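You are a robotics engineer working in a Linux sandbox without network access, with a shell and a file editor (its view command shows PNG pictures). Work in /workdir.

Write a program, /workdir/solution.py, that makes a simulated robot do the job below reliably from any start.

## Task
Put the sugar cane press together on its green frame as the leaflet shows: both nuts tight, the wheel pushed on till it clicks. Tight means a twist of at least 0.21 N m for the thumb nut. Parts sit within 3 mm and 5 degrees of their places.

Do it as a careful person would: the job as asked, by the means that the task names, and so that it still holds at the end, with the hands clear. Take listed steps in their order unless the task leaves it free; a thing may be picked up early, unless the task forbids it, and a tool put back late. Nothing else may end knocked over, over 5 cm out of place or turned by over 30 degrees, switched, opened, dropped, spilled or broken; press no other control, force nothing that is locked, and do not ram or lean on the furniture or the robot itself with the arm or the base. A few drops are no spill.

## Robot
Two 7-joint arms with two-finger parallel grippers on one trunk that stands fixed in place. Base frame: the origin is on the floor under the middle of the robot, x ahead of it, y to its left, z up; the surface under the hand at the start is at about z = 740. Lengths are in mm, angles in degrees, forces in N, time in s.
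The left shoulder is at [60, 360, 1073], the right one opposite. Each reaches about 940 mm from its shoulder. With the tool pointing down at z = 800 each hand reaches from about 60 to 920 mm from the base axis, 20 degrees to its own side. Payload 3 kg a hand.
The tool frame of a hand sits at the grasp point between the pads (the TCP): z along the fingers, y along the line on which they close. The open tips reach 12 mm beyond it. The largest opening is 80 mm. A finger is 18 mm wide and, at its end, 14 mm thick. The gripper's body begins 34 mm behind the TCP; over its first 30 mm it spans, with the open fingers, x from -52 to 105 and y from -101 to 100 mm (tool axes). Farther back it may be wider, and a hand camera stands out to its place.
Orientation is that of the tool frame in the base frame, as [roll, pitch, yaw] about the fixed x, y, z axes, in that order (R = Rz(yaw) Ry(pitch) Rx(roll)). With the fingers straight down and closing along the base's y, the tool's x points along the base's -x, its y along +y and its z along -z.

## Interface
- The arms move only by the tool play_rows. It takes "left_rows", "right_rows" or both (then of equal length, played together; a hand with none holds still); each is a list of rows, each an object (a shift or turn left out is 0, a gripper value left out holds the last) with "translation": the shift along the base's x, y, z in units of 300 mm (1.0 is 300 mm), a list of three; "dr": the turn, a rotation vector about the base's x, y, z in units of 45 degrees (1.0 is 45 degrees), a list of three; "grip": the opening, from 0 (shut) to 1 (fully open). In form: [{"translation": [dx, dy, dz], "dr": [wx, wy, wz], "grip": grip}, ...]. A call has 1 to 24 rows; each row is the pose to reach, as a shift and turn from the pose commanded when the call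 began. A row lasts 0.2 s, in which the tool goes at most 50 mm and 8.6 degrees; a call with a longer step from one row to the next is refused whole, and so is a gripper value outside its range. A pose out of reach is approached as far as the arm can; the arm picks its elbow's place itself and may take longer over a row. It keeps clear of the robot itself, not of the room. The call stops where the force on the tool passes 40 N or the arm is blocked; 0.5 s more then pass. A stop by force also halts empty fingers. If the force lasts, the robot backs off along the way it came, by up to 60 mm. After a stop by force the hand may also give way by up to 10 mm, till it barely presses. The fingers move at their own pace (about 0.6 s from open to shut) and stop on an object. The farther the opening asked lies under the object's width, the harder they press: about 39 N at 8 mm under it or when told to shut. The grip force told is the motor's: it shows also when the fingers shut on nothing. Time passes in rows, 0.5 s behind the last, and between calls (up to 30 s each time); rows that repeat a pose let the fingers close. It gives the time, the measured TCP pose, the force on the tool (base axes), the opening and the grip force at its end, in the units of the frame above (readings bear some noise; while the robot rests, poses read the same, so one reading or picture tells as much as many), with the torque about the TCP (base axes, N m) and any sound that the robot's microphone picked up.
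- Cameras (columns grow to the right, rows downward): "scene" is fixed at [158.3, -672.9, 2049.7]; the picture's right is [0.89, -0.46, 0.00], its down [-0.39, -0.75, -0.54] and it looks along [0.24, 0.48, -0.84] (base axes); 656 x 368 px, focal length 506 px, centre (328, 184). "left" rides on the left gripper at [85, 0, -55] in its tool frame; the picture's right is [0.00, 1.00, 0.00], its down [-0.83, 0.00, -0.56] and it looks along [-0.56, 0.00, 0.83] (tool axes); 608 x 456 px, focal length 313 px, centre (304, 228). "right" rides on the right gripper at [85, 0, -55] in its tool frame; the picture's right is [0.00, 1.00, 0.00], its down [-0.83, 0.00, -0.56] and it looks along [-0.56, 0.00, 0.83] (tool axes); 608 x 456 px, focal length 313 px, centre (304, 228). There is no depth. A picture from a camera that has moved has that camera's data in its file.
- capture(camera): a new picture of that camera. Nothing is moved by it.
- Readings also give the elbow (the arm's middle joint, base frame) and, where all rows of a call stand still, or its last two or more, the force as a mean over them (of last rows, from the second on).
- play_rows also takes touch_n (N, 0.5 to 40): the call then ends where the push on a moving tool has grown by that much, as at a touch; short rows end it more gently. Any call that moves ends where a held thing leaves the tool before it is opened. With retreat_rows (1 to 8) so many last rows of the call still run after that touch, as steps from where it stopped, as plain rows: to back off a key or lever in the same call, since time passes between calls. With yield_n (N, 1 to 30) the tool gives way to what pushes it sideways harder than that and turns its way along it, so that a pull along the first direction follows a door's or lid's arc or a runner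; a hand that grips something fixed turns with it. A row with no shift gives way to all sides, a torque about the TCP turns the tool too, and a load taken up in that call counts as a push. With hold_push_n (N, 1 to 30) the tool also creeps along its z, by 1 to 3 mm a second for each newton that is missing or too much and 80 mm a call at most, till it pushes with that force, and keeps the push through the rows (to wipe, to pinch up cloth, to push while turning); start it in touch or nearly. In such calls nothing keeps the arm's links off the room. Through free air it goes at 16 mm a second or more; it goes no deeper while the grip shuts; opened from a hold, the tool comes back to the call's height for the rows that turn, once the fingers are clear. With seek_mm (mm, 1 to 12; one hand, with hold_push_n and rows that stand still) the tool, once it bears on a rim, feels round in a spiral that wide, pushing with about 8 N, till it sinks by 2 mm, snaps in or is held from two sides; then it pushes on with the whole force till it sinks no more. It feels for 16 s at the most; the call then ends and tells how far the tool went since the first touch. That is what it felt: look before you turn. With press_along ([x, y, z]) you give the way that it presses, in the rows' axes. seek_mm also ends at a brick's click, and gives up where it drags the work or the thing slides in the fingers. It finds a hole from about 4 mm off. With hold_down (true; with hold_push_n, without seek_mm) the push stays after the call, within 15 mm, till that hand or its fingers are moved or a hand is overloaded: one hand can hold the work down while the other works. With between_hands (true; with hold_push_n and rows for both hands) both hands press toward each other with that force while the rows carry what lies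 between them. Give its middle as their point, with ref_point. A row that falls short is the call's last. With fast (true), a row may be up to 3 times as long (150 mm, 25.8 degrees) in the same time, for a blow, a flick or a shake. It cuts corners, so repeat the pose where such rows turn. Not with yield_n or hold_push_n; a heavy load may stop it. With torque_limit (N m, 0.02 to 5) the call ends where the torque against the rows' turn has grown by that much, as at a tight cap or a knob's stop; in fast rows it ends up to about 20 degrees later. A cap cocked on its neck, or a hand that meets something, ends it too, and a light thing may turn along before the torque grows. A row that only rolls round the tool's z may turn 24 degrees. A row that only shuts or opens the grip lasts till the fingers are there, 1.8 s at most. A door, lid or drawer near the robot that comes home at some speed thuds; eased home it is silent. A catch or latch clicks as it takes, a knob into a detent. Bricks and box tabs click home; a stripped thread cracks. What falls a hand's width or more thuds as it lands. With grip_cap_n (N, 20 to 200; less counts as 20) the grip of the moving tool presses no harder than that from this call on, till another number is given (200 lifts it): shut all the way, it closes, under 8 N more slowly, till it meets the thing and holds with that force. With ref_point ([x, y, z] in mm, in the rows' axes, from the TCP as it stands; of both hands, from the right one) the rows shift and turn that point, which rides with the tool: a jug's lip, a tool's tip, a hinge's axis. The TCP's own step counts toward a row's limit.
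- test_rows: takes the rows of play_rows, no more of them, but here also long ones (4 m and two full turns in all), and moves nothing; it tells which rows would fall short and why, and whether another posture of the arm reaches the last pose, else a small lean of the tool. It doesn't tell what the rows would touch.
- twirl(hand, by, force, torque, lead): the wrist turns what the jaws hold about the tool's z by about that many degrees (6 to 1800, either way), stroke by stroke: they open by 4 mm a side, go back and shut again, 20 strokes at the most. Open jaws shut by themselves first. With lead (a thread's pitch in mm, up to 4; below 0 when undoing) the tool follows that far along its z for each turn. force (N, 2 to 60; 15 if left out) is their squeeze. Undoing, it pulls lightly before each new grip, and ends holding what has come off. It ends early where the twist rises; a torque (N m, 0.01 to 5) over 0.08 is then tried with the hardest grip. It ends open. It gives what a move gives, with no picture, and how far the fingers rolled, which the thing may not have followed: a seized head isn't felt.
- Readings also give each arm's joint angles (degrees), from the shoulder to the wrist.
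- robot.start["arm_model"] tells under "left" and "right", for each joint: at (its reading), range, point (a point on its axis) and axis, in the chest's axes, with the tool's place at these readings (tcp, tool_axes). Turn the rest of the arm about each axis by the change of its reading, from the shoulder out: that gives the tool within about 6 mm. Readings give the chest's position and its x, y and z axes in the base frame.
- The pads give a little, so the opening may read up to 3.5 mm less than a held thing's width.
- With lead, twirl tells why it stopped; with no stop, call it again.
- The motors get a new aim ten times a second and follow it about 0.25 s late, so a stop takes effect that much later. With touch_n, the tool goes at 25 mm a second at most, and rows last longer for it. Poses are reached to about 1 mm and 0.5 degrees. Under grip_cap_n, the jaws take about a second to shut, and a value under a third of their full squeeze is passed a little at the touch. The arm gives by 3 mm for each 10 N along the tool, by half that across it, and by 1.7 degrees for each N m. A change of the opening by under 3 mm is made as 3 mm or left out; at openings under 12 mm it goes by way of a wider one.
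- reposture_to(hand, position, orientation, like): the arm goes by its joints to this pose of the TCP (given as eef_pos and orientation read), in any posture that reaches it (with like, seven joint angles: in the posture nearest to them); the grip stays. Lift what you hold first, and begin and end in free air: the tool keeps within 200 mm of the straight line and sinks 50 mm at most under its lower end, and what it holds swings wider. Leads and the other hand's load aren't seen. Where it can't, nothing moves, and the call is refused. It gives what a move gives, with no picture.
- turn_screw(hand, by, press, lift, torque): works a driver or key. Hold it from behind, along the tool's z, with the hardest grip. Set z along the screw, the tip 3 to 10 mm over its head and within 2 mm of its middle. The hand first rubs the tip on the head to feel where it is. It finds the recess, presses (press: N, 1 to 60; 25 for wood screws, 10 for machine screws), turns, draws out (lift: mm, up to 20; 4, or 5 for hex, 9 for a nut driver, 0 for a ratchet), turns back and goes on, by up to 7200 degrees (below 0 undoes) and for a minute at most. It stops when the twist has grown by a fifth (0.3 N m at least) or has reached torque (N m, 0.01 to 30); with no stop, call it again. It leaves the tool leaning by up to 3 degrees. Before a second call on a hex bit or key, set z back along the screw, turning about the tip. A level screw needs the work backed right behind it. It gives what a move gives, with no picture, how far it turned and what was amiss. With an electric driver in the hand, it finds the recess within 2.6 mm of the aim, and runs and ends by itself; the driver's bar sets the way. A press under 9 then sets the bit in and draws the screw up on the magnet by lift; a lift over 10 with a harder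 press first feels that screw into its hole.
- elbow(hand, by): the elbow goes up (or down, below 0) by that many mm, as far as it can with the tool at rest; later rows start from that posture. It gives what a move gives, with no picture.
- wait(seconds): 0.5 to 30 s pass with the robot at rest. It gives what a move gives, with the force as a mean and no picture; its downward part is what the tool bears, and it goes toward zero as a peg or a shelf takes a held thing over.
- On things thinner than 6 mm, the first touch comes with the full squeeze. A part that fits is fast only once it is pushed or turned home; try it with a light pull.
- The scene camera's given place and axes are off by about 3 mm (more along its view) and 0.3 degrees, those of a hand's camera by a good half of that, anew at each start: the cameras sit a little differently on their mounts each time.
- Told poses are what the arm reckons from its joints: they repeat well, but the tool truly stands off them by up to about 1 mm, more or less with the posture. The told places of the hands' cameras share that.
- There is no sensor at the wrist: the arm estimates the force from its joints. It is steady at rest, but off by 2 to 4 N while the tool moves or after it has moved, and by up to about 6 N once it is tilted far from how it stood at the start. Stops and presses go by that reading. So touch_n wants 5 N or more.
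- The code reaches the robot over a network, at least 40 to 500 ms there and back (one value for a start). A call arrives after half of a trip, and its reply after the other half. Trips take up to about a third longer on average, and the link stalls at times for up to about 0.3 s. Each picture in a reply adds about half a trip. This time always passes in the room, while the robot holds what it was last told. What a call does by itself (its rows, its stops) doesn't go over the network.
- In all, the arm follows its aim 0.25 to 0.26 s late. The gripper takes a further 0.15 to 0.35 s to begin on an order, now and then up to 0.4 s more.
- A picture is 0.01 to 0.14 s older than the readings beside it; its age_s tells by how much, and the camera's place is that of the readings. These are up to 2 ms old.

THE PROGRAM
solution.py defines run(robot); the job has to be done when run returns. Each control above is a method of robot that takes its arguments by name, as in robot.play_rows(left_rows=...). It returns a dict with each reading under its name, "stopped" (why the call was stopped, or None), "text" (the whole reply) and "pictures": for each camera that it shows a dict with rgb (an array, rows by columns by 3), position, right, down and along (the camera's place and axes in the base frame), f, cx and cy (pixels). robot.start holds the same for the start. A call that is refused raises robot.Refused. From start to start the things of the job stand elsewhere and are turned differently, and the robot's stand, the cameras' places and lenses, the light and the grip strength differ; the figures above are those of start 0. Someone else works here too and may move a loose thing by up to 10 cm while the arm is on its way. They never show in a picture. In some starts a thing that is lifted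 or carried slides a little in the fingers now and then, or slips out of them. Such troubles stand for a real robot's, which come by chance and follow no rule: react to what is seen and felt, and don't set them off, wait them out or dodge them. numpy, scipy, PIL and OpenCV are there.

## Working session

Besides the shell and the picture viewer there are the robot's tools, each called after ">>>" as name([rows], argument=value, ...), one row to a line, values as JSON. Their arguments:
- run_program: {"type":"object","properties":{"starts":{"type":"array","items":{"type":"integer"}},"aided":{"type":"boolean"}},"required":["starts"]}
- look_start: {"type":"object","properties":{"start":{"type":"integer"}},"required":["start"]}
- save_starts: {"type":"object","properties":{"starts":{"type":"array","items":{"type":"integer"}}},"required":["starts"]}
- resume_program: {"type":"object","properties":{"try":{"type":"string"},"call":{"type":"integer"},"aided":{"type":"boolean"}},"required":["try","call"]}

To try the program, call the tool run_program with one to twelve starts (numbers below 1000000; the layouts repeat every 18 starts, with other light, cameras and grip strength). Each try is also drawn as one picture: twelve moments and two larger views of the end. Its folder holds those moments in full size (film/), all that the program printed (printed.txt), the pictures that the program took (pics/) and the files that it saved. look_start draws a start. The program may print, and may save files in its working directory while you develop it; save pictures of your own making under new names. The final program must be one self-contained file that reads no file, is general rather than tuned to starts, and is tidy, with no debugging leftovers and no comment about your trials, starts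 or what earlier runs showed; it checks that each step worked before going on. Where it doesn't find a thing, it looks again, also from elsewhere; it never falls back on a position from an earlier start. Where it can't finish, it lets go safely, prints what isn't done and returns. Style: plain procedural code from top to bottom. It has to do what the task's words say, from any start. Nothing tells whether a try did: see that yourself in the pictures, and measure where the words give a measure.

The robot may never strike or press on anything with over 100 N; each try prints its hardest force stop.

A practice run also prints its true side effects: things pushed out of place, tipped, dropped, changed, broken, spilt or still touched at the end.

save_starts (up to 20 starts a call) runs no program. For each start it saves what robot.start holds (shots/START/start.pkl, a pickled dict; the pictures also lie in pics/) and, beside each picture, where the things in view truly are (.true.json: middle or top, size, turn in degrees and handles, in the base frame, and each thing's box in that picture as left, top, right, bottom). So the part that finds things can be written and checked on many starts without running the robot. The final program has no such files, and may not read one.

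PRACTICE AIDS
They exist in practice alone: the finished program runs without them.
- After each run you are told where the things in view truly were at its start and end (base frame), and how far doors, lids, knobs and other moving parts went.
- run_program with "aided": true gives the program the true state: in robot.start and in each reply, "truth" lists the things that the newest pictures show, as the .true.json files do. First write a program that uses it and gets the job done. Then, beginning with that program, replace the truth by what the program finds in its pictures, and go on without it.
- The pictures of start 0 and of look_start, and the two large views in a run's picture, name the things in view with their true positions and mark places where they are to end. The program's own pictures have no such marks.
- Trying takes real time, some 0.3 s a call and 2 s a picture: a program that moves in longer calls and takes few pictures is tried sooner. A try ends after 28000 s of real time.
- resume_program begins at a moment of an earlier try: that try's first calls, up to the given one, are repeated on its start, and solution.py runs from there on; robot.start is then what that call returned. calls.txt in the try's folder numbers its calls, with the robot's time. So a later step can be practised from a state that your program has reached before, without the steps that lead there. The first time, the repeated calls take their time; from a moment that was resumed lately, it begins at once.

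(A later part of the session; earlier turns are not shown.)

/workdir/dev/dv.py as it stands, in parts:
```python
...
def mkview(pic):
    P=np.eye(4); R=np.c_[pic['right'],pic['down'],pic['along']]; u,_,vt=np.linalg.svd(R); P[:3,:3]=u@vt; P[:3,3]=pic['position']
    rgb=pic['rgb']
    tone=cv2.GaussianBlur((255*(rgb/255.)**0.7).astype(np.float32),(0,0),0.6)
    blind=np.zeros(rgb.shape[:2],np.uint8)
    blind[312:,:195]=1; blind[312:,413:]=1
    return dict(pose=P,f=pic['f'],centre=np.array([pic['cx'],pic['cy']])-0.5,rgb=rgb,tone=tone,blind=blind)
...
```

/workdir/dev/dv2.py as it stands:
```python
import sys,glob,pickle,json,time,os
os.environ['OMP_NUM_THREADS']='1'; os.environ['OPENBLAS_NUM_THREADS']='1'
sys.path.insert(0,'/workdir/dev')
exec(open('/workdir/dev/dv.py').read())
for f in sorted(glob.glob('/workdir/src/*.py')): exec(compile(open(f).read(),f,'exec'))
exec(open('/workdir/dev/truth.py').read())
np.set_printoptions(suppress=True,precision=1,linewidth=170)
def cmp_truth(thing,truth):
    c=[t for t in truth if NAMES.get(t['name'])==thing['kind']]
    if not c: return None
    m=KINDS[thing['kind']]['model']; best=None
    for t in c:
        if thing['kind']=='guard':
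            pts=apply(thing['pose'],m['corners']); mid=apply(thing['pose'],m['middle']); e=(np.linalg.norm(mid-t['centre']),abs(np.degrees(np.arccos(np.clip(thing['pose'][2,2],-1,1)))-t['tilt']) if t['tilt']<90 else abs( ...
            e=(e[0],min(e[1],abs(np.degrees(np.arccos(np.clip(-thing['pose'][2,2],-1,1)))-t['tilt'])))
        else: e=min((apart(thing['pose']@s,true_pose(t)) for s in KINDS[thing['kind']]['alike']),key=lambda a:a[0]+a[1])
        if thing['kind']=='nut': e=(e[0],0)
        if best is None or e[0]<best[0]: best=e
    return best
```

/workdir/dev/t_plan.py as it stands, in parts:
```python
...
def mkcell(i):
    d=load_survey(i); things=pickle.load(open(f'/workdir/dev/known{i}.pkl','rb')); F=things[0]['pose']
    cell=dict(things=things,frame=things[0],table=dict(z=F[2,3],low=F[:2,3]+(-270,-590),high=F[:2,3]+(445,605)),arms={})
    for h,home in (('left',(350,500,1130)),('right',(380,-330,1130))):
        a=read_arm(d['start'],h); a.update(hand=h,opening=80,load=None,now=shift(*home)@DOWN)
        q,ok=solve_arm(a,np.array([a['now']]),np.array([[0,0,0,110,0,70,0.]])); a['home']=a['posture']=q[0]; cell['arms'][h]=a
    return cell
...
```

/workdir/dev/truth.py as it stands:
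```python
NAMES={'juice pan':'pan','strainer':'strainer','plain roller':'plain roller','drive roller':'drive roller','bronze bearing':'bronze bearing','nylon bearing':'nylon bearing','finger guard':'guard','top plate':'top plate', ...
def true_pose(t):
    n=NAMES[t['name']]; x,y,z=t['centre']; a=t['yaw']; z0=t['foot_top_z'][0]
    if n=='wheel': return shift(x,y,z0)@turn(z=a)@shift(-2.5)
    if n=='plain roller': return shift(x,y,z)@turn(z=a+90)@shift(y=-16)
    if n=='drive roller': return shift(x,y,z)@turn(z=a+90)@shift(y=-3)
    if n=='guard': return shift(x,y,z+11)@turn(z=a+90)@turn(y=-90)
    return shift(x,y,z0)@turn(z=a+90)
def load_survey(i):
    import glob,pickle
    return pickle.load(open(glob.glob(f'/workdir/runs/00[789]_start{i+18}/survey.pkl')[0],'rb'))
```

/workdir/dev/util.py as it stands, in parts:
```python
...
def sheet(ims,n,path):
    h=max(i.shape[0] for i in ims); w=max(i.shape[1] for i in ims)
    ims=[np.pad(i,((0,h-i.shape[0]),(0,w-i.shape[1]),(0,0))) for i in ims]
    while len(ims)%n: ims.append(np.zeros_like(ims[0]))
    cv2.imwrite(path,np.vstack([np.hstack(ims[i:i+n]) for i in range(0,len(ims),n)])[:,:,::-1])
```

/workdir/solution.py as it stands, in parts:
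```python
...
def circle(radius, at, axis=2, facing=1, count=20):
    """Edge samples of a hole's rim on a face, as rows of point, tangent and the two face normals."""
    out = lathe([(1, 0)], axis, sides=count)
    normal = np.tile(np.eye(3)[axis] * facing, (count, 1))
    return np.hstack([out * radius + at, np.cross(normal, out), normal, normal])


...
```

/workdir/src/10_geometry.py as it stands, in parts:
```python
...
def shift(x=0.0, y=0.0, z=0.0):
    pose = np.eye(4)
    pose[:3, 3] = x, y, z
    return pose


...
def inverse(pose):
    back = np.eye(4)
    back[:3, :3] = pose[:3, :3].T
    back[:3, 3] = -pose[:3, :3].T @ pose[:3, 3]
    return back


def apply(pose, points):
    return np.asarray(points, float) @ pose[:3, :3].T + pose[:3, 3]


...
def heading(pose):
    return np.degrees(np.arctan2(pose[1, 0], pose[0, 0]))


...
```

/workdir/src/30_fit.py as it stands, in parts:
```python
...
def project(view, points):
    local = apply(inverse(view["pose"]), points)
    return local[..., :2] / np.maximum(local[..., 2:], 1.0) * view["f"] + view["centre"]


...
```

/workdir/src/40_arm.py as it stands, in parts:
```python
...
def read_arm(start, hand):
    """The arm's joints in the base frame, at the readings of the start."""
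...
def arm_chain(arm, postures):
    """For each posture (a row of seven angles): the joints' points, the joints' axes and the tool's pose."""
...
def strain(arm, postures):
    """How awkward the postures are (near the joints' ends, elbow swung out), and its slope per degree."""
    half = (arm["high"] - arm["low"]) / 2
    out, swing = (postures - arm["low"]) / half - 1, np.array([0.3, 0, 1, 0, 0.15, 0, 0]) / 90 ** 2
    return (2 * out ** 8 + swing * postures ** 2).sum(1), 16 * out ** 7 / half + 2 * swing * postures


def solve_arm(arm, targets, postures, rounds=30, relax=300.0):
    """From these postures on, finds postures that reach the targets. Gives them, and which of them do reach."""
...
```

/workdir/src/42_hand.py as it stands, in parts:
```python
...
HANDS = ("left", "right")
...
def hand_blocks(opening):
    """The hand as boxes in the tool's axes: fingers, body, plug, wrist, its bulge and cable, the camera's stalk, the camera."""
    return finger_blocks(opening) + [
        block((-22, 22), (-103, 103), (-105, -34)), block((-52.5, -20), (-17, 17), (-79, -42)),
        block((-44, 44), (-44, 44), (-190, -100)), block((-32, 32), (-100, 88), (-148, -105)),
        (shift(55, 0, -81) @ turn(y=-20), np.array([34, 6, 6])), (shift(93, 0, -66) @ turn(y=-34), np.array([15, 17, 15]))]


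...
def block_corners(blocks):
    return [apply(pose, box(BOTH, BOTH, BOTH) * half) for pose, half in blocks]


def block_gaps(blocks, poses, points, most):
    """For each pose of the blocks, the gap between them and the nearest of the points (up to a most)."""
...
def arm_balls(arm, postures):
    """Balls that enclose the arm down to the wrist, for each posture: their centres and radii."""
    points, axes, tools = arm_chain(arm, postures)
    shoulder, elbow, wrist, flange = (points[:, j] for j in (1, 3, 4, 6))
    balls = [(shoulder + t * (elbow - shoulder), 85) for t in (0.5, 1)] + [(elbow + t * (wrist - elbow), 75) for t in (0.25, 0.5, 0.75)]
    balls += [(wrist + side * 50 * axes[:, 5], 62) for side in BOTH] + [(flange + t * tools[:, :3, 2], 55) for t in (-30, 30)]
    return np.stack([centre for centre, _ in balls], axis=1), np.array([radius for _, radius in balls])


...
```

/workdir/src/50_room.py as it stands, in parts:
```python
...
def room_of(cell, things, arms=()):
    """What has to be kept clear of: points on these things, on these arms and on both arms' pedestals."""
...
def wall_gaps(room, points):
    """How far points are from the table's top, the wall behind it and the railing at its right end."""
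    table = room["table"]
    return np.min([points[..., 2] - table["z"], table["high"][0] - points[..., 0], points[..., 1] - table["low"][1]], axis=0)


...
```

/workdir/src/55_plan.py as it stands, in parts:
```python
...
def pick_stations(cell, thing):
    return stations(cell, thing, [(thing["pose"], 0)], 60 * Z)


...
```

View /tmp/a.png

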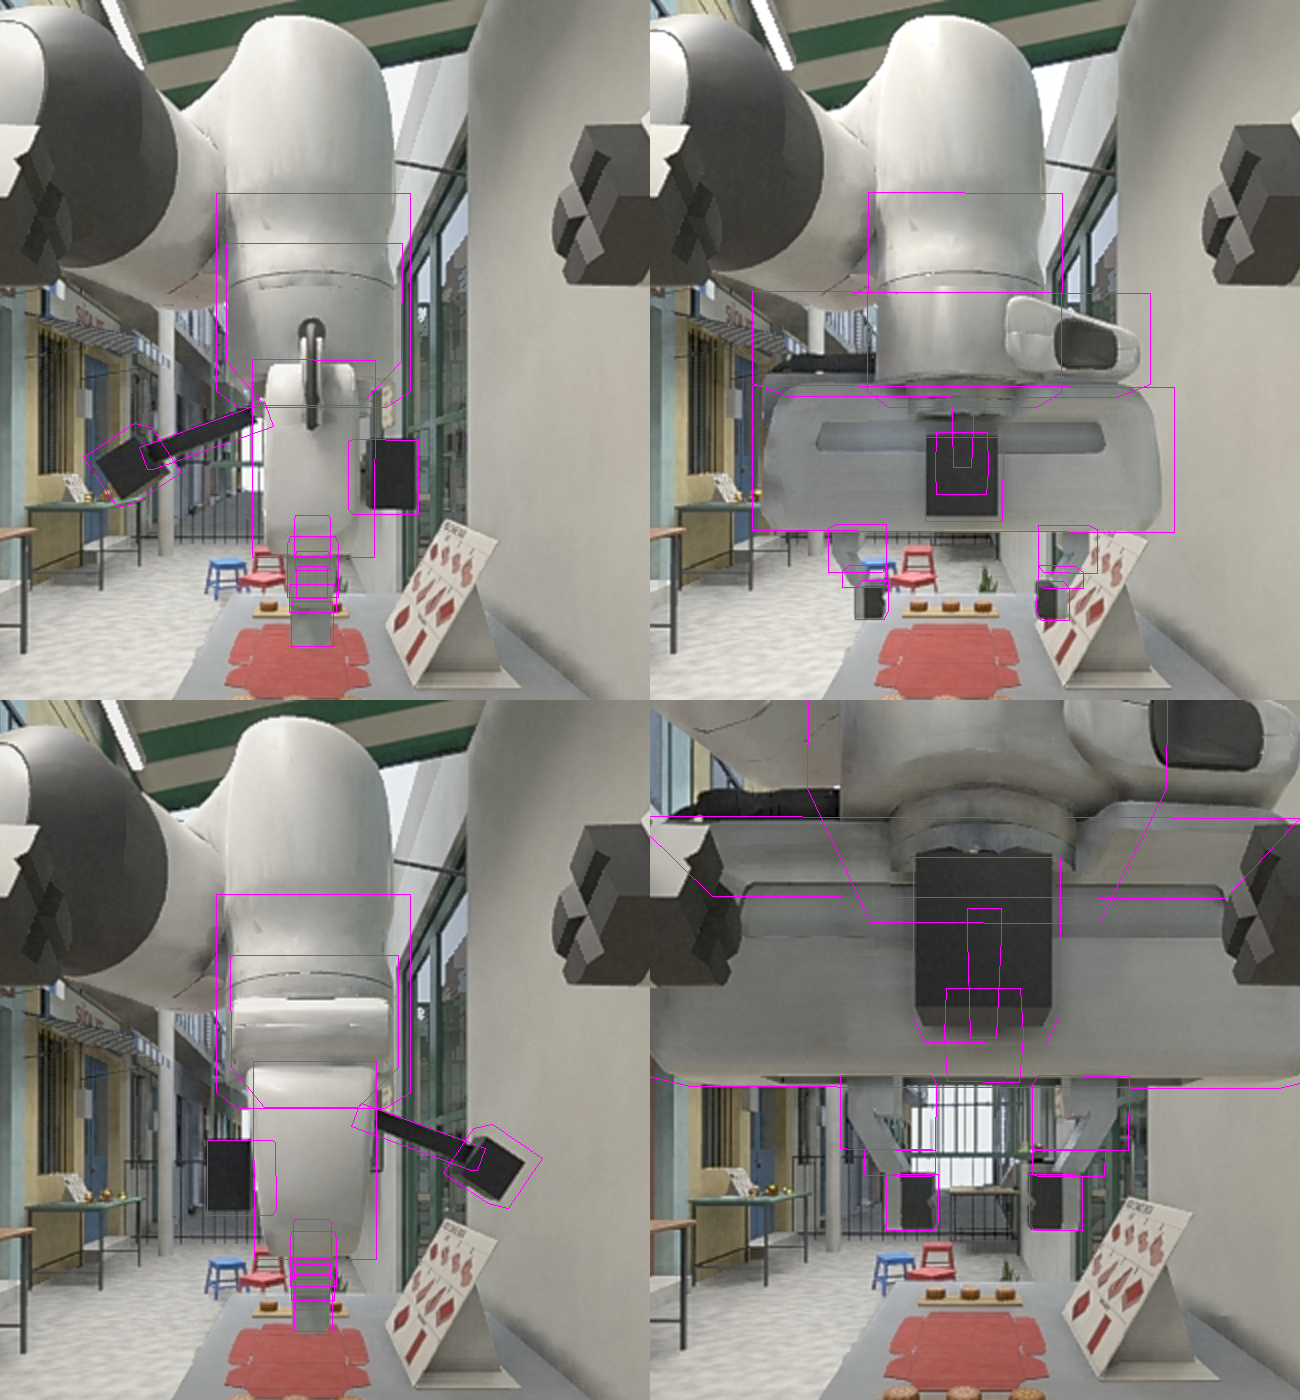

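```bash
cd /workdir && cat > dev/t_dbg.py <<'EOF'
__name__='x'
exec(open('/workdir/dev/t_plan.py').read())
BN=['f0','f0','f1','f1','f2','f2','body','plug','wrist','conn','stalk','cam']
cell=mkcell(int(sys.argv[1])); F=cell['frame']['pose']
for t in cell['things']: print(t['kind'],(inverse(F)@t['pose'])[:3,3],round(heading(t['pose'])),end='; ')
for name,seat in STEPS[:4]:
    t=[t for t in cell['things'] if t['kind']==name and not t.get('seated')][0]
    if name=='bronze bearing':
        tool=F@seat@shift(z=8)@KINDS[name]['grips'][42]['pose']
        for o in cell['things']:
            gs=[block_gaps([b],[tool],apply(o['pose'],KINDS[o['kind']]['model']['skin']),10)[0] for b in hand_blocks(26)]
            if min(gs)<10: print('\n',o['kind'],min(gs),BN[np.argmin(gs)])
        room=room_of(cell,[o for o in cell['things'] if o is not t])
        for a in cell['arms'].values():
            q,ok=solve_arm(a,np.array([tool]),np.array([[0,0,0,110,0,70,0.]])); c,r=arm_balls(a,q); print(q,ok,room['tree'].query(c)[0]-r,wall_gaps(room,c)-r)
    t.update(seated=True,pose=F@seat)
EOF
python dev/t_dbg.py 12; python dev/t_dbg.py 1
```

```text
frame [0. 0. 0.] 0; leaflet [262.9  12.3   0.9] 0; guard [ 233.9 -335.4   22.2] 0; wheel [  15.3 -320.6   -0.6] -80; top plate [-204.5 -360.    -1.6] 173; pan [-130.7  259.2   -0.2] 14; strainer [-166.   409.1    0.1] 161; plain roller [ 21.1 308.2  36.6] 9; drive roller [ 98.4 321.   36.9] 9; stand [ 160.8 -319.1   -0. ] -177; rest [ 59.9 314.9   0.8] 9; nut [ 103.1 -193.8    0. ] 0; bronze bearing [104.6 -47.    0.2] 28; nut [ 21.5 167.4   0.2] 0; bronze bearing [125.   51.2   0.4] 37; nylon bearing [ -87.9 -145.1   -0.6] 28; nylon bearing [-35.4 116.4   0. ] 120; 
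 frame 4.999999999999886 body
[[20.3 36.5  7.4 95.2 -5.6 48.8 29.5]] [ True] [[150.2 286.6 302.5 267.5 176.6 118.3 109.8  30.9 -19.6]] [[350.7 453.3 415.2 367.2 319.2 284.  284.3 213.9 153.9]]
[[28.3 46.5  7.9 77.8 -6.8 56.5 38. ]] [ True] [[129.6 260.7 303.  232.9 164.5 110.  109.3  30.8 -19.7]] [[228.  300.5 364.2 343.8 307.5 284.3 284.2 213.9 153.9]]
frame [0. 0. 0.] 0; leaflet [302.2 -47.3   0.9] 0; guard [ 161.3 -176.1   21.3] -33; wheel [ -49.4 -333.3   -0.4] -60; top plate [-205.3 -349.2   -1. ] 173; pan [-121.3  227.1   -0.4] 75; strainer [-134.4  440.6   -0.3] 34; plain roller [ 37.7 266.2  36.1] -1; drive roller [115.6 264.7  36.2] -1; rest [ 76.6 265.8   0.1] 179; stand [  88.  -276.7    0.2] 178; nut [ 94.2 105.3   0.3] 15; nut [-201.4   -6.4   -0.2] 15; bronze bearing [147.   54.3   0.3] -180; bronze bearing [-196.8  -60.5   -0.7] 78; nylon bearing [  55.5 -136.1    0.2] 65; nylon bearing [-183.9 -134.5   -0.9] 8; 
 frame 5.0 body
[[ 23.6  17.6  10.  126.5  -4.9  36.3  37.2]] [ True] [[183.4 329.1 298.4 280.5 185.8 120.1 110.   30.9 -19.6]] [[384.2 522.5 467.2 401.8 336.5 284.1 284.3 214.  154. ]]
[[ 31.2  26.6  11.2 112.1  -7.3  42.1  46.7]] [ True] [[168.6 309.9 300.7 251.6 175.2 110.5 104.1  30.9 -19.6]] [[218.  280.2 346.2 386.6 328.9 284.3 284.1 214.  154. ]]
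```

```bash
cd /workdir && python - <<'EOF'
p='src/42_hand.py'; s=open(p).read()
s=s.replace("shoulder, elbow, wrist, flange = (points[:, j] for j in (1, 3, 4, 6))","shoulder, elbow, wrist = (points[:, j] for j in (1, 3, 5))")
s=s.replace("[(flange + t * tools[:, :3, 2], 55) for t in (-30, 30)]","[(tools[:, :3, 3] - t * tools[:, :3, 2], 53) for t in (195, 240)]")
open(p,'w').write(s)
EOF
python -c "
exec(open('/workdir/dev/dv2.py').read())
a=read_arm(load_survey(0)['start'],'left'); print(a['points'],a['axes'],a['tool'],a['low'],a['high'])"
sed -i "s/print(i,f'{time.time()-T0:.0f}s\\\\n  '+'\\\\n  '.join(out),flush=True)/print(i,f'{time.time()-T0:.0f}s', ' | '.join(o for o in out if 'NONE' in o or 'HAND' in o or max(map(float,__import__('re').findall(r' c([0-9.]+)',o)))>(11 if 'nylon' in o else 6.5)),flush=True)/" dev/t_plan.py
python dev/t_plan.py 0 1 2 3 4 5 6 7 8 > /tmp/s1.txt 2>&1 &
python dev/t_plan.py 9 10 11 12 13 14 15 16 17 > /tmp/s2.txt 2>&1; wait; cat /tmp/s1.txt /tmp/s2.txt
```

```text
[[  59.9  359.8 1072.9]
 [  59.9  359.8 1072.9]
 [  71.8  356.9 1388.7]
 [ 149.8  330.3 1385.5]
 [ 509.9  207.2 1288.2]
 [ 509.9  207.2 1288.2]
 [ 593.1  178.7 1181.2]] [[ 0.   0.  -1. ]
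 [ 0.2  1.   0. ]
 [-0.   0.  -1. ]
 [ 0.3  0.9 -0. ]
 [-0.8  0.3  0.4]
 [ 0.3  0.9 -0. ]
 [ 0.   0.   1. ]] [[  -1.    -0.    -0.   593.1]
 [  -0.     1.    -0.   178.7]
 [   0.    -0.    -1.  1081.2]
 [   0.     0.     0.     1. ]] [-164.  -99. -164.    6. -164.  -33. -209.] [164.  99. 164. 174. 164. 179. 119.]
0 15s guard  NONE 0 123 1s
1 19s strain NONE 6 23 1s | guard  HAND r#35 c1.0 g10.0 o14 t1 m1.1 l#38 c2.2 g10.0 o14 t90 2s | nut    NONE 0 76 0s
2 18s strain NONE 4 24 1s | nylon  NONE 0 236 1s | guard  HAND r#30 c1.0 g10.0 o14 t5 m1.1 l#39 c2.2 g10.0 o14 t90 2s
3 15s nylon  NONE 0 208 1s | guard  HAND r#30 c1.5 g9.4 o14 t1 m1.1 l#39 c2.5 g10.0 o14 t90 2s | nut    NONE 0 88 0s
4 17s guard  HAND r#30 c1.0 g10.0 o14 t1 m1.1 l#38 c2.2 g10.0 o14 t90 2s | nut    NONE 0 76 0s
5 16s bronze HAND r#82 c3.0 g4.2 o14 t45 m1.0 l#42 c2.7 g3.8 o14 t0 2s | guard  HAND r#30 c1.0 g10.0 o14 t1 m1.1 l#38 c2.5 g10.0 o14 t90 2s
6 14s guard  NONE 0 122 1s
7 16s bronze NONE 0 68 1s | nylon  NONE 0 220 1s | guard  HAND r#35 c1.2 g7.9 o14 t2 m1.1 l#39 c2.3 g10.0 o14 t90 3s
8 16s 
9 18s guard  HAND r#35 c1.1 g10.0 o14 t22 m1.1 l#39 c2.5 g10.0 o14 t90 3s | nut    NONE 0 80 0s
10 17s nylon  NONE 0 232 1s | guard  HAND r#35 c1.1 g9.7 o14 t2 m1.1 l#39 c2.3 g10.0 o14 t90 2s | nut    NONE 0 80 0s
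11 16s guard  HAND r#30 c1.0 g10.0 o14 t1 m1.1 l#38 c2.3 g10.0 o14 t90 2s | nut    NONE 0 80 0s
12 13s nylon  NONE 0 188 1s | guard  NONE 0 118 1s
13 14s guard  HAND r#30 c1.3 g6.5 o14 t5 m1.1 l#38 c2.2 g10.0 o14 t90 2s | nut    NONE 0 76 0s | nut    NONE 0 80 0s
14 14s strain NONE 4 31 1s | nut    NONE 0 80 0s
15 18s strain NONE 10 24 1s | guard  NONE 0 119 1s
16 16s nut    NONE 0 84 0s
17 16s strain NONE 4 32 1s | bronze NONE 0 68 1s | guard  HAND r#37 c1.6 g6.5 o14 t14 m1.1 l#39 c2.5 g10.0 o14 t90 3s
```

```bash
cd /workdir && cat > dev/t_dbg.py <<'EOF'
__name__='x'
exec(open('/workdir/dev/t_plan.py').read())
BN=['f0','f0','f1','f1','f2','f2','body','plug','wrist','conn','stalk','cam']
COL=dict(green=(40,140,70),pale=(200,200,215),wood=(170,120,60),brass=(230,190,30),red=(220,40,40))
def draw(cell,mark=(),s=0.42):
    F=cell['frame']['pose']; im=np.full((int(620*s),int(1100*s),3),70,np.uint8)
    uv=lambda p:np.c_[(F[1,3]+560-p[:,1])*s,(F[0,3]+340-p[:,0])*s].round().astype(np.int32)
    for t in cell['things']:
        for pc in KINDS[t['kind']]['model']['pieces']:
            cv2.polylines(im,[cv2.convexHull(uv(apply(t['pose'],pc)))],True,(255,0,255) if any(t is m for m in mark) else COL[KINDS[t['kind']]['colour']],1)
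    return im
ims=[]
for i in map(int,sys.argv[1:]):
    cell=mkcell(i); F=cell['frame']['pose']; mark=[]; orig=[dict(t) for t in cell['things']]
    for name,seat in STEPS:
        loose=[t for t in cell['things'] if t['kind']==name and not t.get('seated')]
        ps=[pick_stations(cell,t) for t in loose]; k=int(np.argmax([len(p) for p in ps])); t=loose[k]
        if len(ps[k])<(11 if name=='strainer' else 1):
            mark.append(orig[[o is t for o in cell['things']].index(True)]); what=KINDS[name]; res=[]
            for g in what['grips']:
                for same in what['alike']:
                    tool=t['pose']@same@g['pose']
                    if tool[2,2]>-0.5: continue
                    bl=hand_blocks(g['width']+5); w=[(wall_gaps(cell,apply(tool,np.vstack(block_corners(bl)))).min(),'wall','')]
                    for o in cell['things']:
                        if o is t or np.linalg.norm(o['pose'][:2,3]-tool[:2,3])>400: continue
                        pts=apply(o['pose'],KINDS[o['kind']]['model']['skin'])
                        if block_gaps(bl,[tool],pts,10)[0]<10:
                            gs=[block_gaps([b],[tool],pts,10)[0] for b in bl]; w.append((min(gs),o['kind'],BN[np.argmin(gs)]))
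                    res.append(min(w))
            res.sort(key=lambda r:-r[0])
            print(i,name,t['pose'][:3,3],len(ps[k]),{s['arm']['hand'][0]+str(s['number']) for s in ps[k]},['%.1f %s %s'%r for r in res[:6:2]])
        t.update(seated=True,pose=F@seat)
    im=draw(dict(cell,things=orig),mark); cv2.putText(im,str(i),(5,20),0,.7,(255,255,255)); ims.append(im)
sheet(ims,3,'/tmp/a.png')
EOF
python dev/t_dbg.py 0 1 2 3 4 6 7 9 10 11 12 13 14 15 17
```

```text
0 guard [702.5  10.3 764.2] 0 set() ['10.7 wall ', '3.2 drive roller conn', '-12.5 frame wrist']
1 strainer [380.4 429.9 742.1] 6 {'l8', 'l3', 'l7', 'l1', 'l6', 'l2'} ['17.7 wall ', '17.7 wall ', '15.7 wall ']
1 nut [608.8  94.4 742.1] 0 set() ['3.2 wall ', '3.2 wall ', '2.0 top plate wrist']
2 strainer [386.9 394.4 739.8] 4 {'l8', 'l1', 'l3', 'l6'} ['17.5 wall ', '17.5 wall ', '15.6 wall ']
2 nylon bearing [633.6 -96.8 739.4] 0 set() ['0.3 frame cam', '0.3 frame cam', '-2.0 leaflet cam']
3 nylon bearing [775.6 -18.  739.7] 0 set() ['-2.5 frame body', '-2.5 frame body', '-2.7 frame body']
3 nut [712.5 157.  740. ] 0 set() ['-20.1 drive roller wrist', '-20.1 drive roller wrist', '-21.9 plain roller body']
4 nut [593.4 141.8 739.8] 0 set() ['-10.3 plain roller plug', '-12.7 frame cam', '-13.1 plain roller plug']
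6 strainer [334.9 379.1 740.1] 10 {'l8', 'r4', 'r9', 'l3', 'r2', 'r8', 'r3', 'r5', 'r0', 'r7'} ['17.8 wall ', '17.8 wall ', '15.9 wall ']
6 guard [ 693.7 -498.4  757.8] 0 set() ['19.0 wall ', '17.9 wall ', '5.6 stand f0']
7 bronze bearing [583.4 143.9 741.4] 0 set() ['-10.4 frame body', '-10.4 frame body', '-10.9 frame body']
7 nylon bearing [ 600.6 -157.   741.1] 0 set() ['-3.6 stand plug', '-5.7 stand plug', '-6.2 frame body']
9 nut [720.1  12.6 738.2] 0 set() ['2.9 wall ', '1.2 frame cam', '1.0 leaflet body']
10 nylon bearing [ 546.6 -113.9  741.6] 0 set() ['-0.7 guard f0', '-0.7 guard f0', '-1.2 guard f0']
10 nut [671.1 115.1 741.4] 0 set() ['2.9 leaflet cam', '-0.6 leaflet cam', '-0.8 drive roller conn']
11 nut [558.   94.5 740.6] 0 set() ['-9.8 drive roller wrist', '-10.5 plain roller plug', '-10.9 plain roller plug']
12 nylon bearing [629.6 106.1 739.8] 0 set() ['-7.9 wall ', '-8.7 plain roller plug', '-9.2 plain roller plug']
12 guard [ 895.5 -347.7  761.8] 0 set() ['9.6 wall ', '8.4 stand f0', '6.2 wall ']
13 nut [632.1 -17.  741. ] 0 set() ['2.8 wall ', '2.8 wall ', '2.0 leaflet cam']
13 nut [550.9 170.6 741.4] 0 set() ['-22.4 drive roller wrist', '-22.4 drive roller wrist', '-22.4 drive roller wrist']
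14 strainer [362.9 469.3 741.3] 4 {'l8', 'l1', 'l3', 'l6'} ['17.6 wall ', '17.6 wall ', '15.6 wall ']
14 nut [599.5 160.5 741.3] 0 set() ['3.0 wall ', '3.0 wall ', '3.0 wall ']
15 strainer [366.6 472.6 738.5] 10 {'l8', 'l3', 'l7', 'l1', 'l6', 'l2', 'l4', 'l9'} ['17.5 wall ', '17.5 wall ', '15.6 wall ']
15 guard [ 521.9 -156.6  763.8] 0 set() ['0.1 plain roller body', '-4.8 drive roller wrist', '-7.1 drive roller conn']
17 strainer [341.6 474.  739.1] 4 {'l8', 'l1', 'l3', 'l6'} ['17.5 wall ', '17.5 wall ', '15.6 wall ']
17 bronze bearing [539.7 214.5 739.3] 0 set() ['-11.9 frame body', '-11.9 frame body', '-12.8 frame body']
```

View /tmp/a.png

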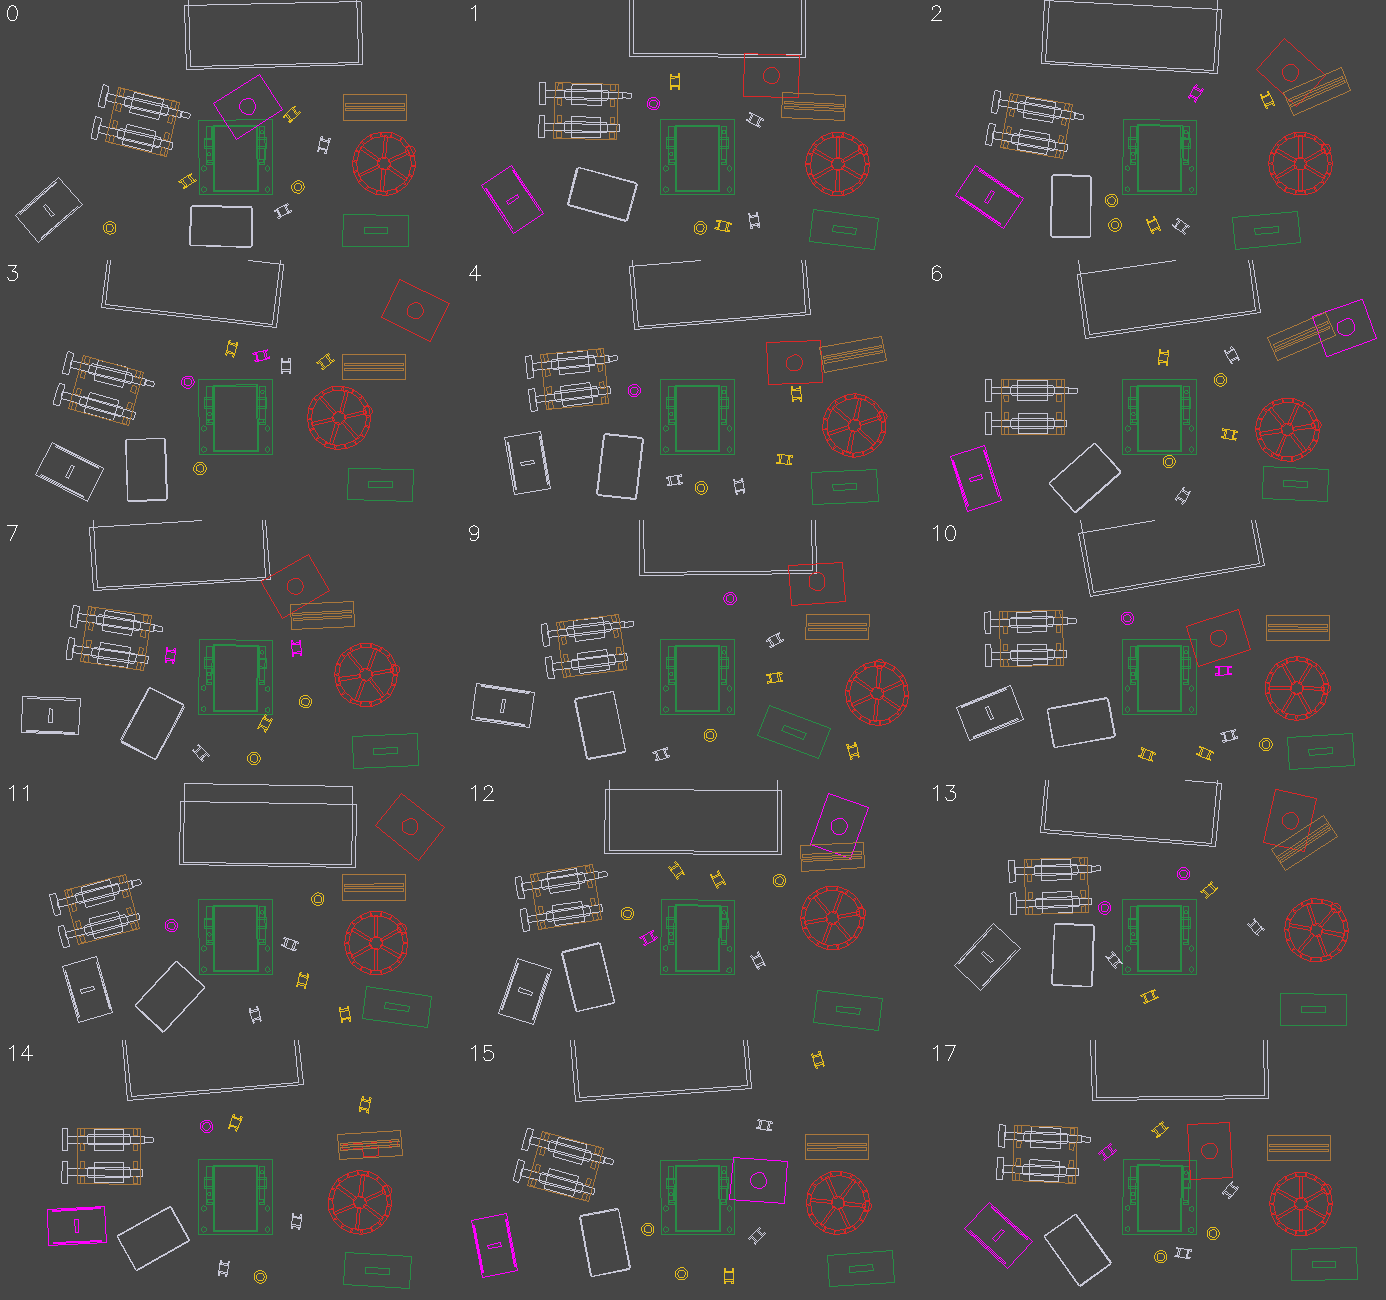

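```bash
cd /workdir && cat > dev/t_dbg2.py <<'EOF'
__name__='x'
exec(open('/workdir/dev/t_plan.py').read())
_r=reachable
def reachable(room,arm,offers,lift):
    if offers and arm['hand']==H and V:
        for o in offers[:5]:
            seeds=np.array([(0,0,0,110,b,70,r) for b in (0,70,-70) for r in (-130,-45,40)],float)
            q,ok=solve_arm(arm,np.array([o['tool']]*9),seeds); q2,ok2=solve_arm(arm,np.array([o['tool']]*9),q,40,0)
            c,r=arm_balls(arm,q2); g=np.minimum(room['tree'].query(c)[0],wall_gaps(room,c))-r; k=np.argmin(strain(arm,q2)[0]+100*~ok2)
            print('   #',o['number'],'gap %.1f'%o['gap'],o['tool'][:3,2],ok.sum(),ok2.sum(),q2[k].round(),g[k].round())
    return _r(room,arm,offers,lift)
for i,name,H,c in [(1,'strainer','left',380),(14,'strainer','left',362),(6,'guard','right',693),(12,'guard','right',895),(9,'nut','right',720),(14,'nut','left',599),(1,'nut','left',608)]:
    cell=mkcell(i); F=cell['frame']['pose']; V=True
    t=min([t for t in cell['things'] if t['kind']==name],key=lambda t:abs(t['pose'][0,3]-c))
    for n,seat in STEPS:
        if n==name: break
        [o for o in cell['things'] if o['kind']==n and not o.get('seated')][0].update(seated=True,pose=F@seat)
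    print(i,name,t['pose'][:3,3],t['pose'][:3,0]); print('  ->',len(pick_stations(cell,t)))
EOF
python dev/t_dbg2.py
```

```text
1 strainer [380.4 429.9 742.1] [ 0.8  0.6 -0. ]
   # 0 gap 10.0 [-0. -0. -1.] 9 9 [ -1.  14.  -4. 165.  29.   2. -90.] [189. 337. 258. 176. 110.  77. 123. 172. 191.]
   # 0 gap 10.0 [-0. -0. -1.] 9 9 [ 21.  16. -20. 161.  55.   6.  71.] [187. 333. 258. 180. 121.  79. 156. 172. 191.]
   # 5 gap 10.0 [-0. -0. -1.] 9 9 [ 21.  16. -20. 161.  55.   6.  71.] [187. 333. 258. 180. 121.  79. 156. 172. 191.]
   # 5 gap 10.0 [-0. -0. -1.] 9 9 [ -1.  14.  -4. 165.  29.   2. -90.] [189. 337. 258. 176. 110.  77. 123. 172. 191.]
   # 1 gap 10.0 [-0.1  0.2 -1. ] 9 9 [-13.  13.  -1. 159. -48.  19. -24.] [190. 338. 264. 190. 138. 175. 102. 156. 186.]
  -> 6
14 strainer [362.9 469.3 741.3] [-0.1  1.  -0. ]
   # 0 gap 10.0 [ 0. -0. -1.] 9 9 [ -8.  14.  -3. 165.  34.   1. -42.] [189. 337. 258. 175. 108.  70. 122. 150. 185.]
   # 0 gap 10.0 [ 0. -0. -1.] 9 9 [ -44.   15.   12.  163.  -50.    4. -160.] [188. 335. 257. 177. 115. 144.  71. 150. 185.]
   # 5 gap 10.0 [ 0. -0. -1.] 9 9 [ -44.   15.   12.  163.  -50.    4. -160.] [188. 335. 257. 177. 115. 144.  71. 150. 185.]
   # 5 gap 10.0 [ 0. -0. -1.] 9 9 [ -8.  14.  -3. 165.  34.   1. -42.] [189. 337. 258. 175. 108.  70. 122. 150. 185.]
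   # 1 gap 10.0 [-0.3 -0.  -1. ] 9 9 [-16.  13.  -3. 159.  -9.  23.  -8.] [190. 338. 265. 192. 140. 151. 136. 120. 157.]
  -> 4
6 guard [ 693.7 -498.4  757.8] [-0.1  0.3 -1. ]
   # 40 gap 10.0 [-0.1  0.3 -1. ] 7 7 [-13.  48.  -3.  91.  20.  54.  41.] [127. 135. 122.  99.  76. 108.  23.  39.  26.]
   # 41 gap 10.0 [-0.1  0.3 -1. ] 7 7 [-13.  48.  -3.  91.  20.  54.  41.] [127. 135. 122.  99.  76. 108.  23.  39.  26.]
   # 40 gap 4.1 [-0.1  0.3 -1. ] 9 9 [ -17.   48.    1.   91.   16.   53. -136.] [127. 122. 111.  91.  70. 106.  19.  39.  26.]
   # 41 gap 4.1 [-0.1  0.3 -1. ] 9 9 [ -17.   48.    1.   91.   16.   53. -136.] [127. 122. 111.  91.  70. 106.  19.  39.  26.]
   # 38 gap 0.8 [-0.1  0.3 -1. ] 5 6 [ -49.   58.   41.   90.  -26.   56. -203.] [107.  10.  19.  18.  17.  77. -19.  39.  26.]
  -> 0
12 guard [ 895.5 -347.7  761.8] [ 0.1 -0.   1. ]
   # 30 gap 8.4 [-0.1  0.  -1. ] 0 0 [  -2.   77.    1.   37.   -2.   69. -161.] [ 57. 148. 156. 154. 124. 141. 113. 134. 143.]
   # 31 gap 8.4 [-0.1  0.  -1. ] 0 0 [-1. 77. -0. 37.  0. 69. 18.] [ 57. 149. 157. 155. 124. 141. 114. 133. 143.]
   # 32 gap 5.9 [-0.1  0.  -1. ] 0 0 [  1.  75.  -1.  40.   1.  67. 109.] [ 62. 157. 166. 166. 130. 135. 129. 120. 131.]
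   # 35 gap 5.9 [-0.1  0.  -1. ] 0 0 [ -0.  73.   1.  44.  -1.  65. -70.] [ 67. 154. 164. 164. 132. 138. 127. 122. 134.]
   # 33 gap 4.3 [ 0.   0.2 -1. ] 0 0 [ -6.  78.  10.  37.   4.  64. 104.] [ 55. 133. 139. 135. 114. 138.  92. 142. 133.]
  -> 0
9 nut [720.1  12.6 738.2] [ 1.   0.3 -0. ]
   # 0 gap 2.9 [ 0. -0. -1.] 9 9 [27. 64.  4. 65. -5. 51. 17.] [ 90. 204. 203. 121.  56. -17.  60.  69.  89.]
   # 1 gap 2.9 [ 0. -0. -1.] 9 9 [27. 64.  4. 65. -5. 51. 17.] [ 90. 204. 203. 121.  56. -17.  60.  69.  89.]
   # 0 gap 2.9 [ 0. -0. -1.] 9 9 [27. 64.  4. 65. -5. 51. 17.] [ 90. 204. 203. 121.  56. -17.  60.  69.  89.]
   # 1 gap 2.9 [ 0. -0. -1.] 9 9 [27. 64.  4. 65. -5. 51. 17.] [ 90. 204. 203. 121.  56. -17.  60.  69.  89.]
   # 0 gap 1.0 [ 0. -0. -1.] 8 8 [  26.   64.    5.   65.   -6.   51. -103.] [ 90. 202. 204. 122.  56. -16.  60.  69.  89.]
  -> 0
14 nut [599.5 160.5 741.3] [ 1.  0. -0.]
   # 0 gap 3.0 [-0. -0. -1.] 6 6 [ 35.  37. -13. 119.  18.  26.  69.] [149. 285. 217. 124.  42.  13. -16.  51.  75.]
   # 0 gap 3.0 [-0. -0. -1.] 8 8 [ 15.  36.   5. 119.  -6.  25. -94.] [150. 286. 227. 137.  57.  35. -12.  51.  75.]
   # 1 gap 3.0 [-0. -0. -1.] 8 8 [ 15.  36.   5. 119.  -6.  25. -94.] [150. 286. 227. 137.  57.  35. -12.  51.  75.]
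   # 1 gap 3.0 [-0. -0. -1.] 6 6 [ 35.  37. -13. 119.  18.  26.  69.] [149. 285. 217. 124.  42.  13. -16.  51.  75.]
   # 0 gap 3.0 [-0. -0. -1.] 8 8 [ 23.  36.  -3. 119.   4.  24.  49.] [151. 287. 223. 131.  50.  25. -15.  51.  75.]
  -> 0
1 nut [608.8  94.4 742.1] [1.  0.3 0. ]
   # 0 gap 3.2 [ 0. -0. -1.] 7 7 [  18.   40.    8.  111.  -10.   29. -132.] [143. 277. 263. 171.  84.  50.  -3.  20.  51.]
   # 1 gap 3.2 [ 0. -0. -1.] 7 7 [  18.   40.    8.  111.  -10.   29. -132.] [143. 277. 263. 171.  84.  50.  -3.  20.  51.]
   # 0 gap 3.2 [ 0. -0. -1.] 8 8 [  19.   40.    6.  112.   -8.   29. -103.] [143. 277. 261. 169.  83.  48.  -4.  20.  51.]
   # 1 gap 3.2 [ 0. -0. -1.] 8 8 [  19.   40.    6.  112.   -8.   29. -103.] [143. 277. 261. 169.  83.  48.  -4.  20.  51.]
   # 0 gap 3.2 [ 0. -0. -1.] 8 8 [  19.   40.    6.  112.   -8.   29. -103.] [143. 277. 261. 169.  83.  48.  -4.  20.  51.]
  -> 0
```

```bash
cd /workdir && python - <<'EOF'
p='src/42_hand.py'; s=open(p).read()
a=s.index('    shoulder, elbow, wrist ='); b=s.index('    return np.stack([centre')
s=s[:a]+'''    shoulder, bend, elbow, wrist = (points[:, j] for j in (1, 2, 3, 5))
    back, side = axes[:, 4], axes[:, 5]
    balls = [((shoulder + bend) / 2, 72), (bend, 80), (elbow + 45 * axes[:, 3], 70), (elbow - 45 * axes[:, 3], 70)]
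    balls += [(wrist + along * back + across * side, radius)
              for along, across, radius in ((280, 0, 68), (205, 15, 62), (140, 55, 55), (75, 78, 52), (0, 72, 62), (0, 5, 66))]
    balls += [(tools[:, :3, 3] - behind * tools[:, :3, 2], 54) for behind in (195, 245)]
'''+s[b:]
open(p,'w').write(s)
EOF
cat > dev/v_arm.py <<'EOF'
exec(open('/workdir/dev/dv2.py').read())
ims=[]
def ov(pic,sets,s):
    v=mkview(pic); im=cv2.resize((255*(pic['rgb']/255.)**.8).astype(np.uint8),None,fx=s,fy=s,interpolation=cv2.INTER_CUBIC)
    for c,r in sets:
        for p,rr in zip(c[0],r):
            z=apply(inverse(v['pose']),p)[2]
            if z>rr: cv2.circle(im,tuple((s*project(v,p)).round().astype(int).tolist()),int(s*rr*v['f']/z),(255,0,255),1)
    return im
for i in (0,5):
    st=load_survey(i)['start']
    sets=[arm_balls(read_arm(st,h),np.array([st[h+'_joint angles']])) for h in HANDS]
    ims.append(ov(st['pictures']['scene'],sets,2)[:,:900])
sheet(ims,2,'/tmp/a.png')
EOF
python dev/v_arm.py
```

```text
(no output)
```

View /tmp/a.png

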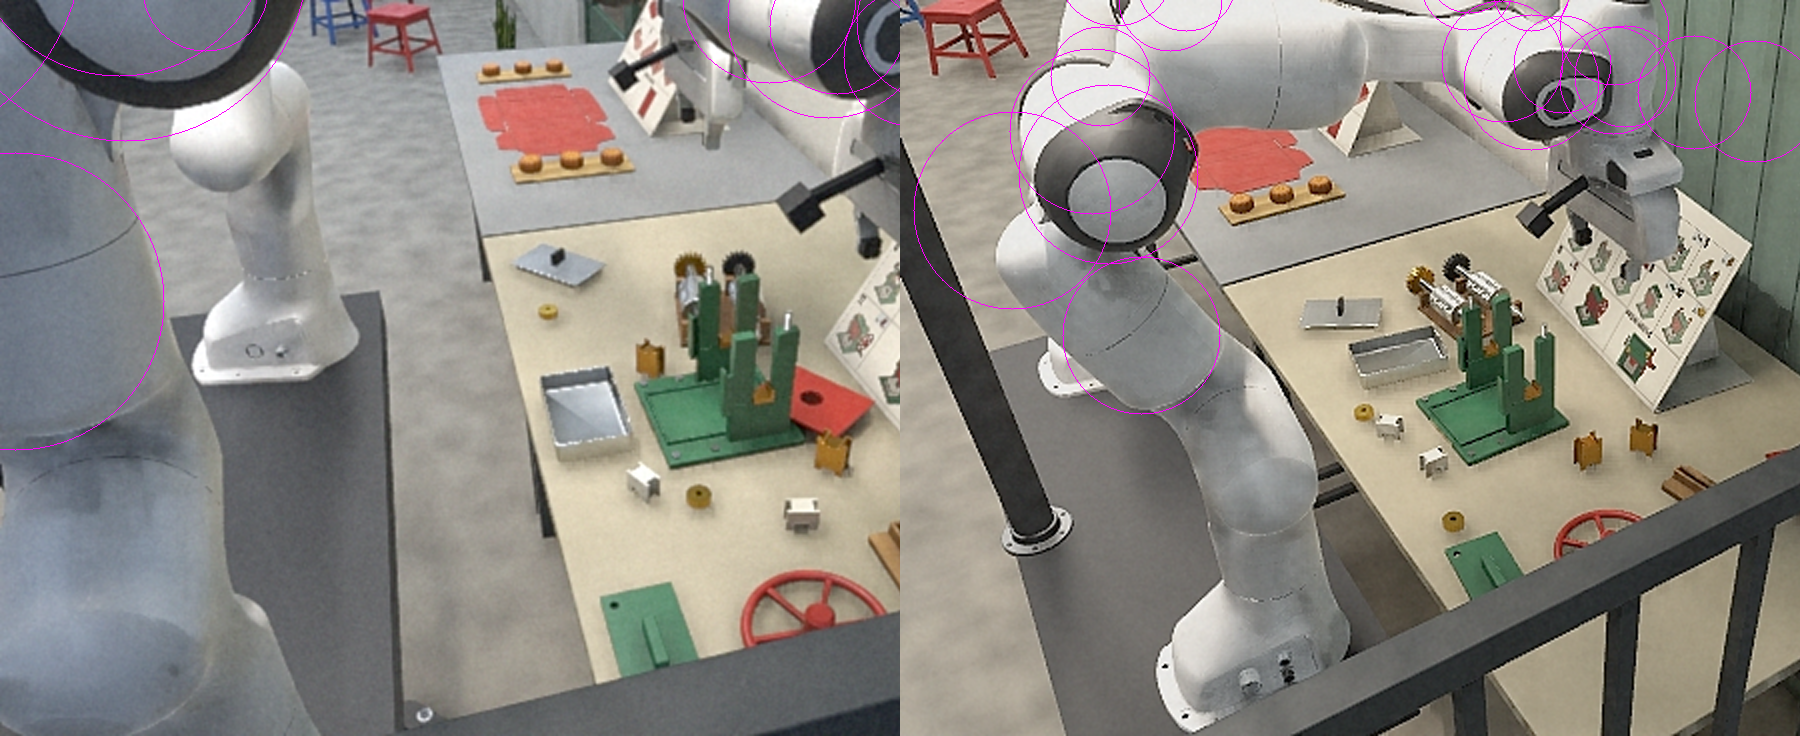

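```bash
cd /workdir && python - <<'EOF'
p='src/42_hand.py'; s=open(p).read()
s=s.replace('''    back, side = axes[:, 4], axes[:, 5]
''','''    square = arm_chain(arm, np.array([[0.0, 0, 0, 90, 0, 90, 0]]))[1][0]
    back, side = -np.sign(square[4, 0]) * axes[:, 4], np.sign(square[5, 1]) * axes[:, 5]
''')
open(p,'w').write(s)
EOF
python -c "
exec(open('/workdir/dev/dv2.py').read())
for h in HANDS:
    a=read_arm(load_survey(0)['start'],h); print(a['axes'].tolist(),a['low'],a['high'],a['at'])" | sed 's/\([0-9]\.[0-9]\)[0-9e-]*/\1/g'
sed -i 's/for i in (0,5)/for i in (5,7)/; s/\[:,:900\]/[:600,:1000]/' dev/v_arm.py; python dev/v_arm.py
```

```text
[[0.0, 0.0, -0.9], [0.2, 0.9, 0.0], [-0.0, 0.0, -0.9], [0.3, 0.9, -0.0], [-0.8, 0.2, 0.4], [0.3, 0.9, -0.0], [0.0, 9.9, 0.9]] [-164.  -99. -164.    6. -164.  -33. -209.] [164.  99. 164. 174. 164. 179. 119.] [ 13.8   2.2   5.  114.2  -0.2  63.6  18.9]
[[0.0, 0.0, 0.9], [-0.1, 0.9, 0.0], [0.0, 0.0, 0.9], [-0.2, 0.9, 0.0], [0.8, 0.1, -0.3], [-0.2, 0.9, 0.0], [0.0, 0.0, -0.9]] [-164.  -99. -164.    6. -164.  -33. -209.] [164.  99. 164. 174. 164. 179. 119.] [  7.    4.5   5.3 108.6  -0.4  66.9  12.3]
```

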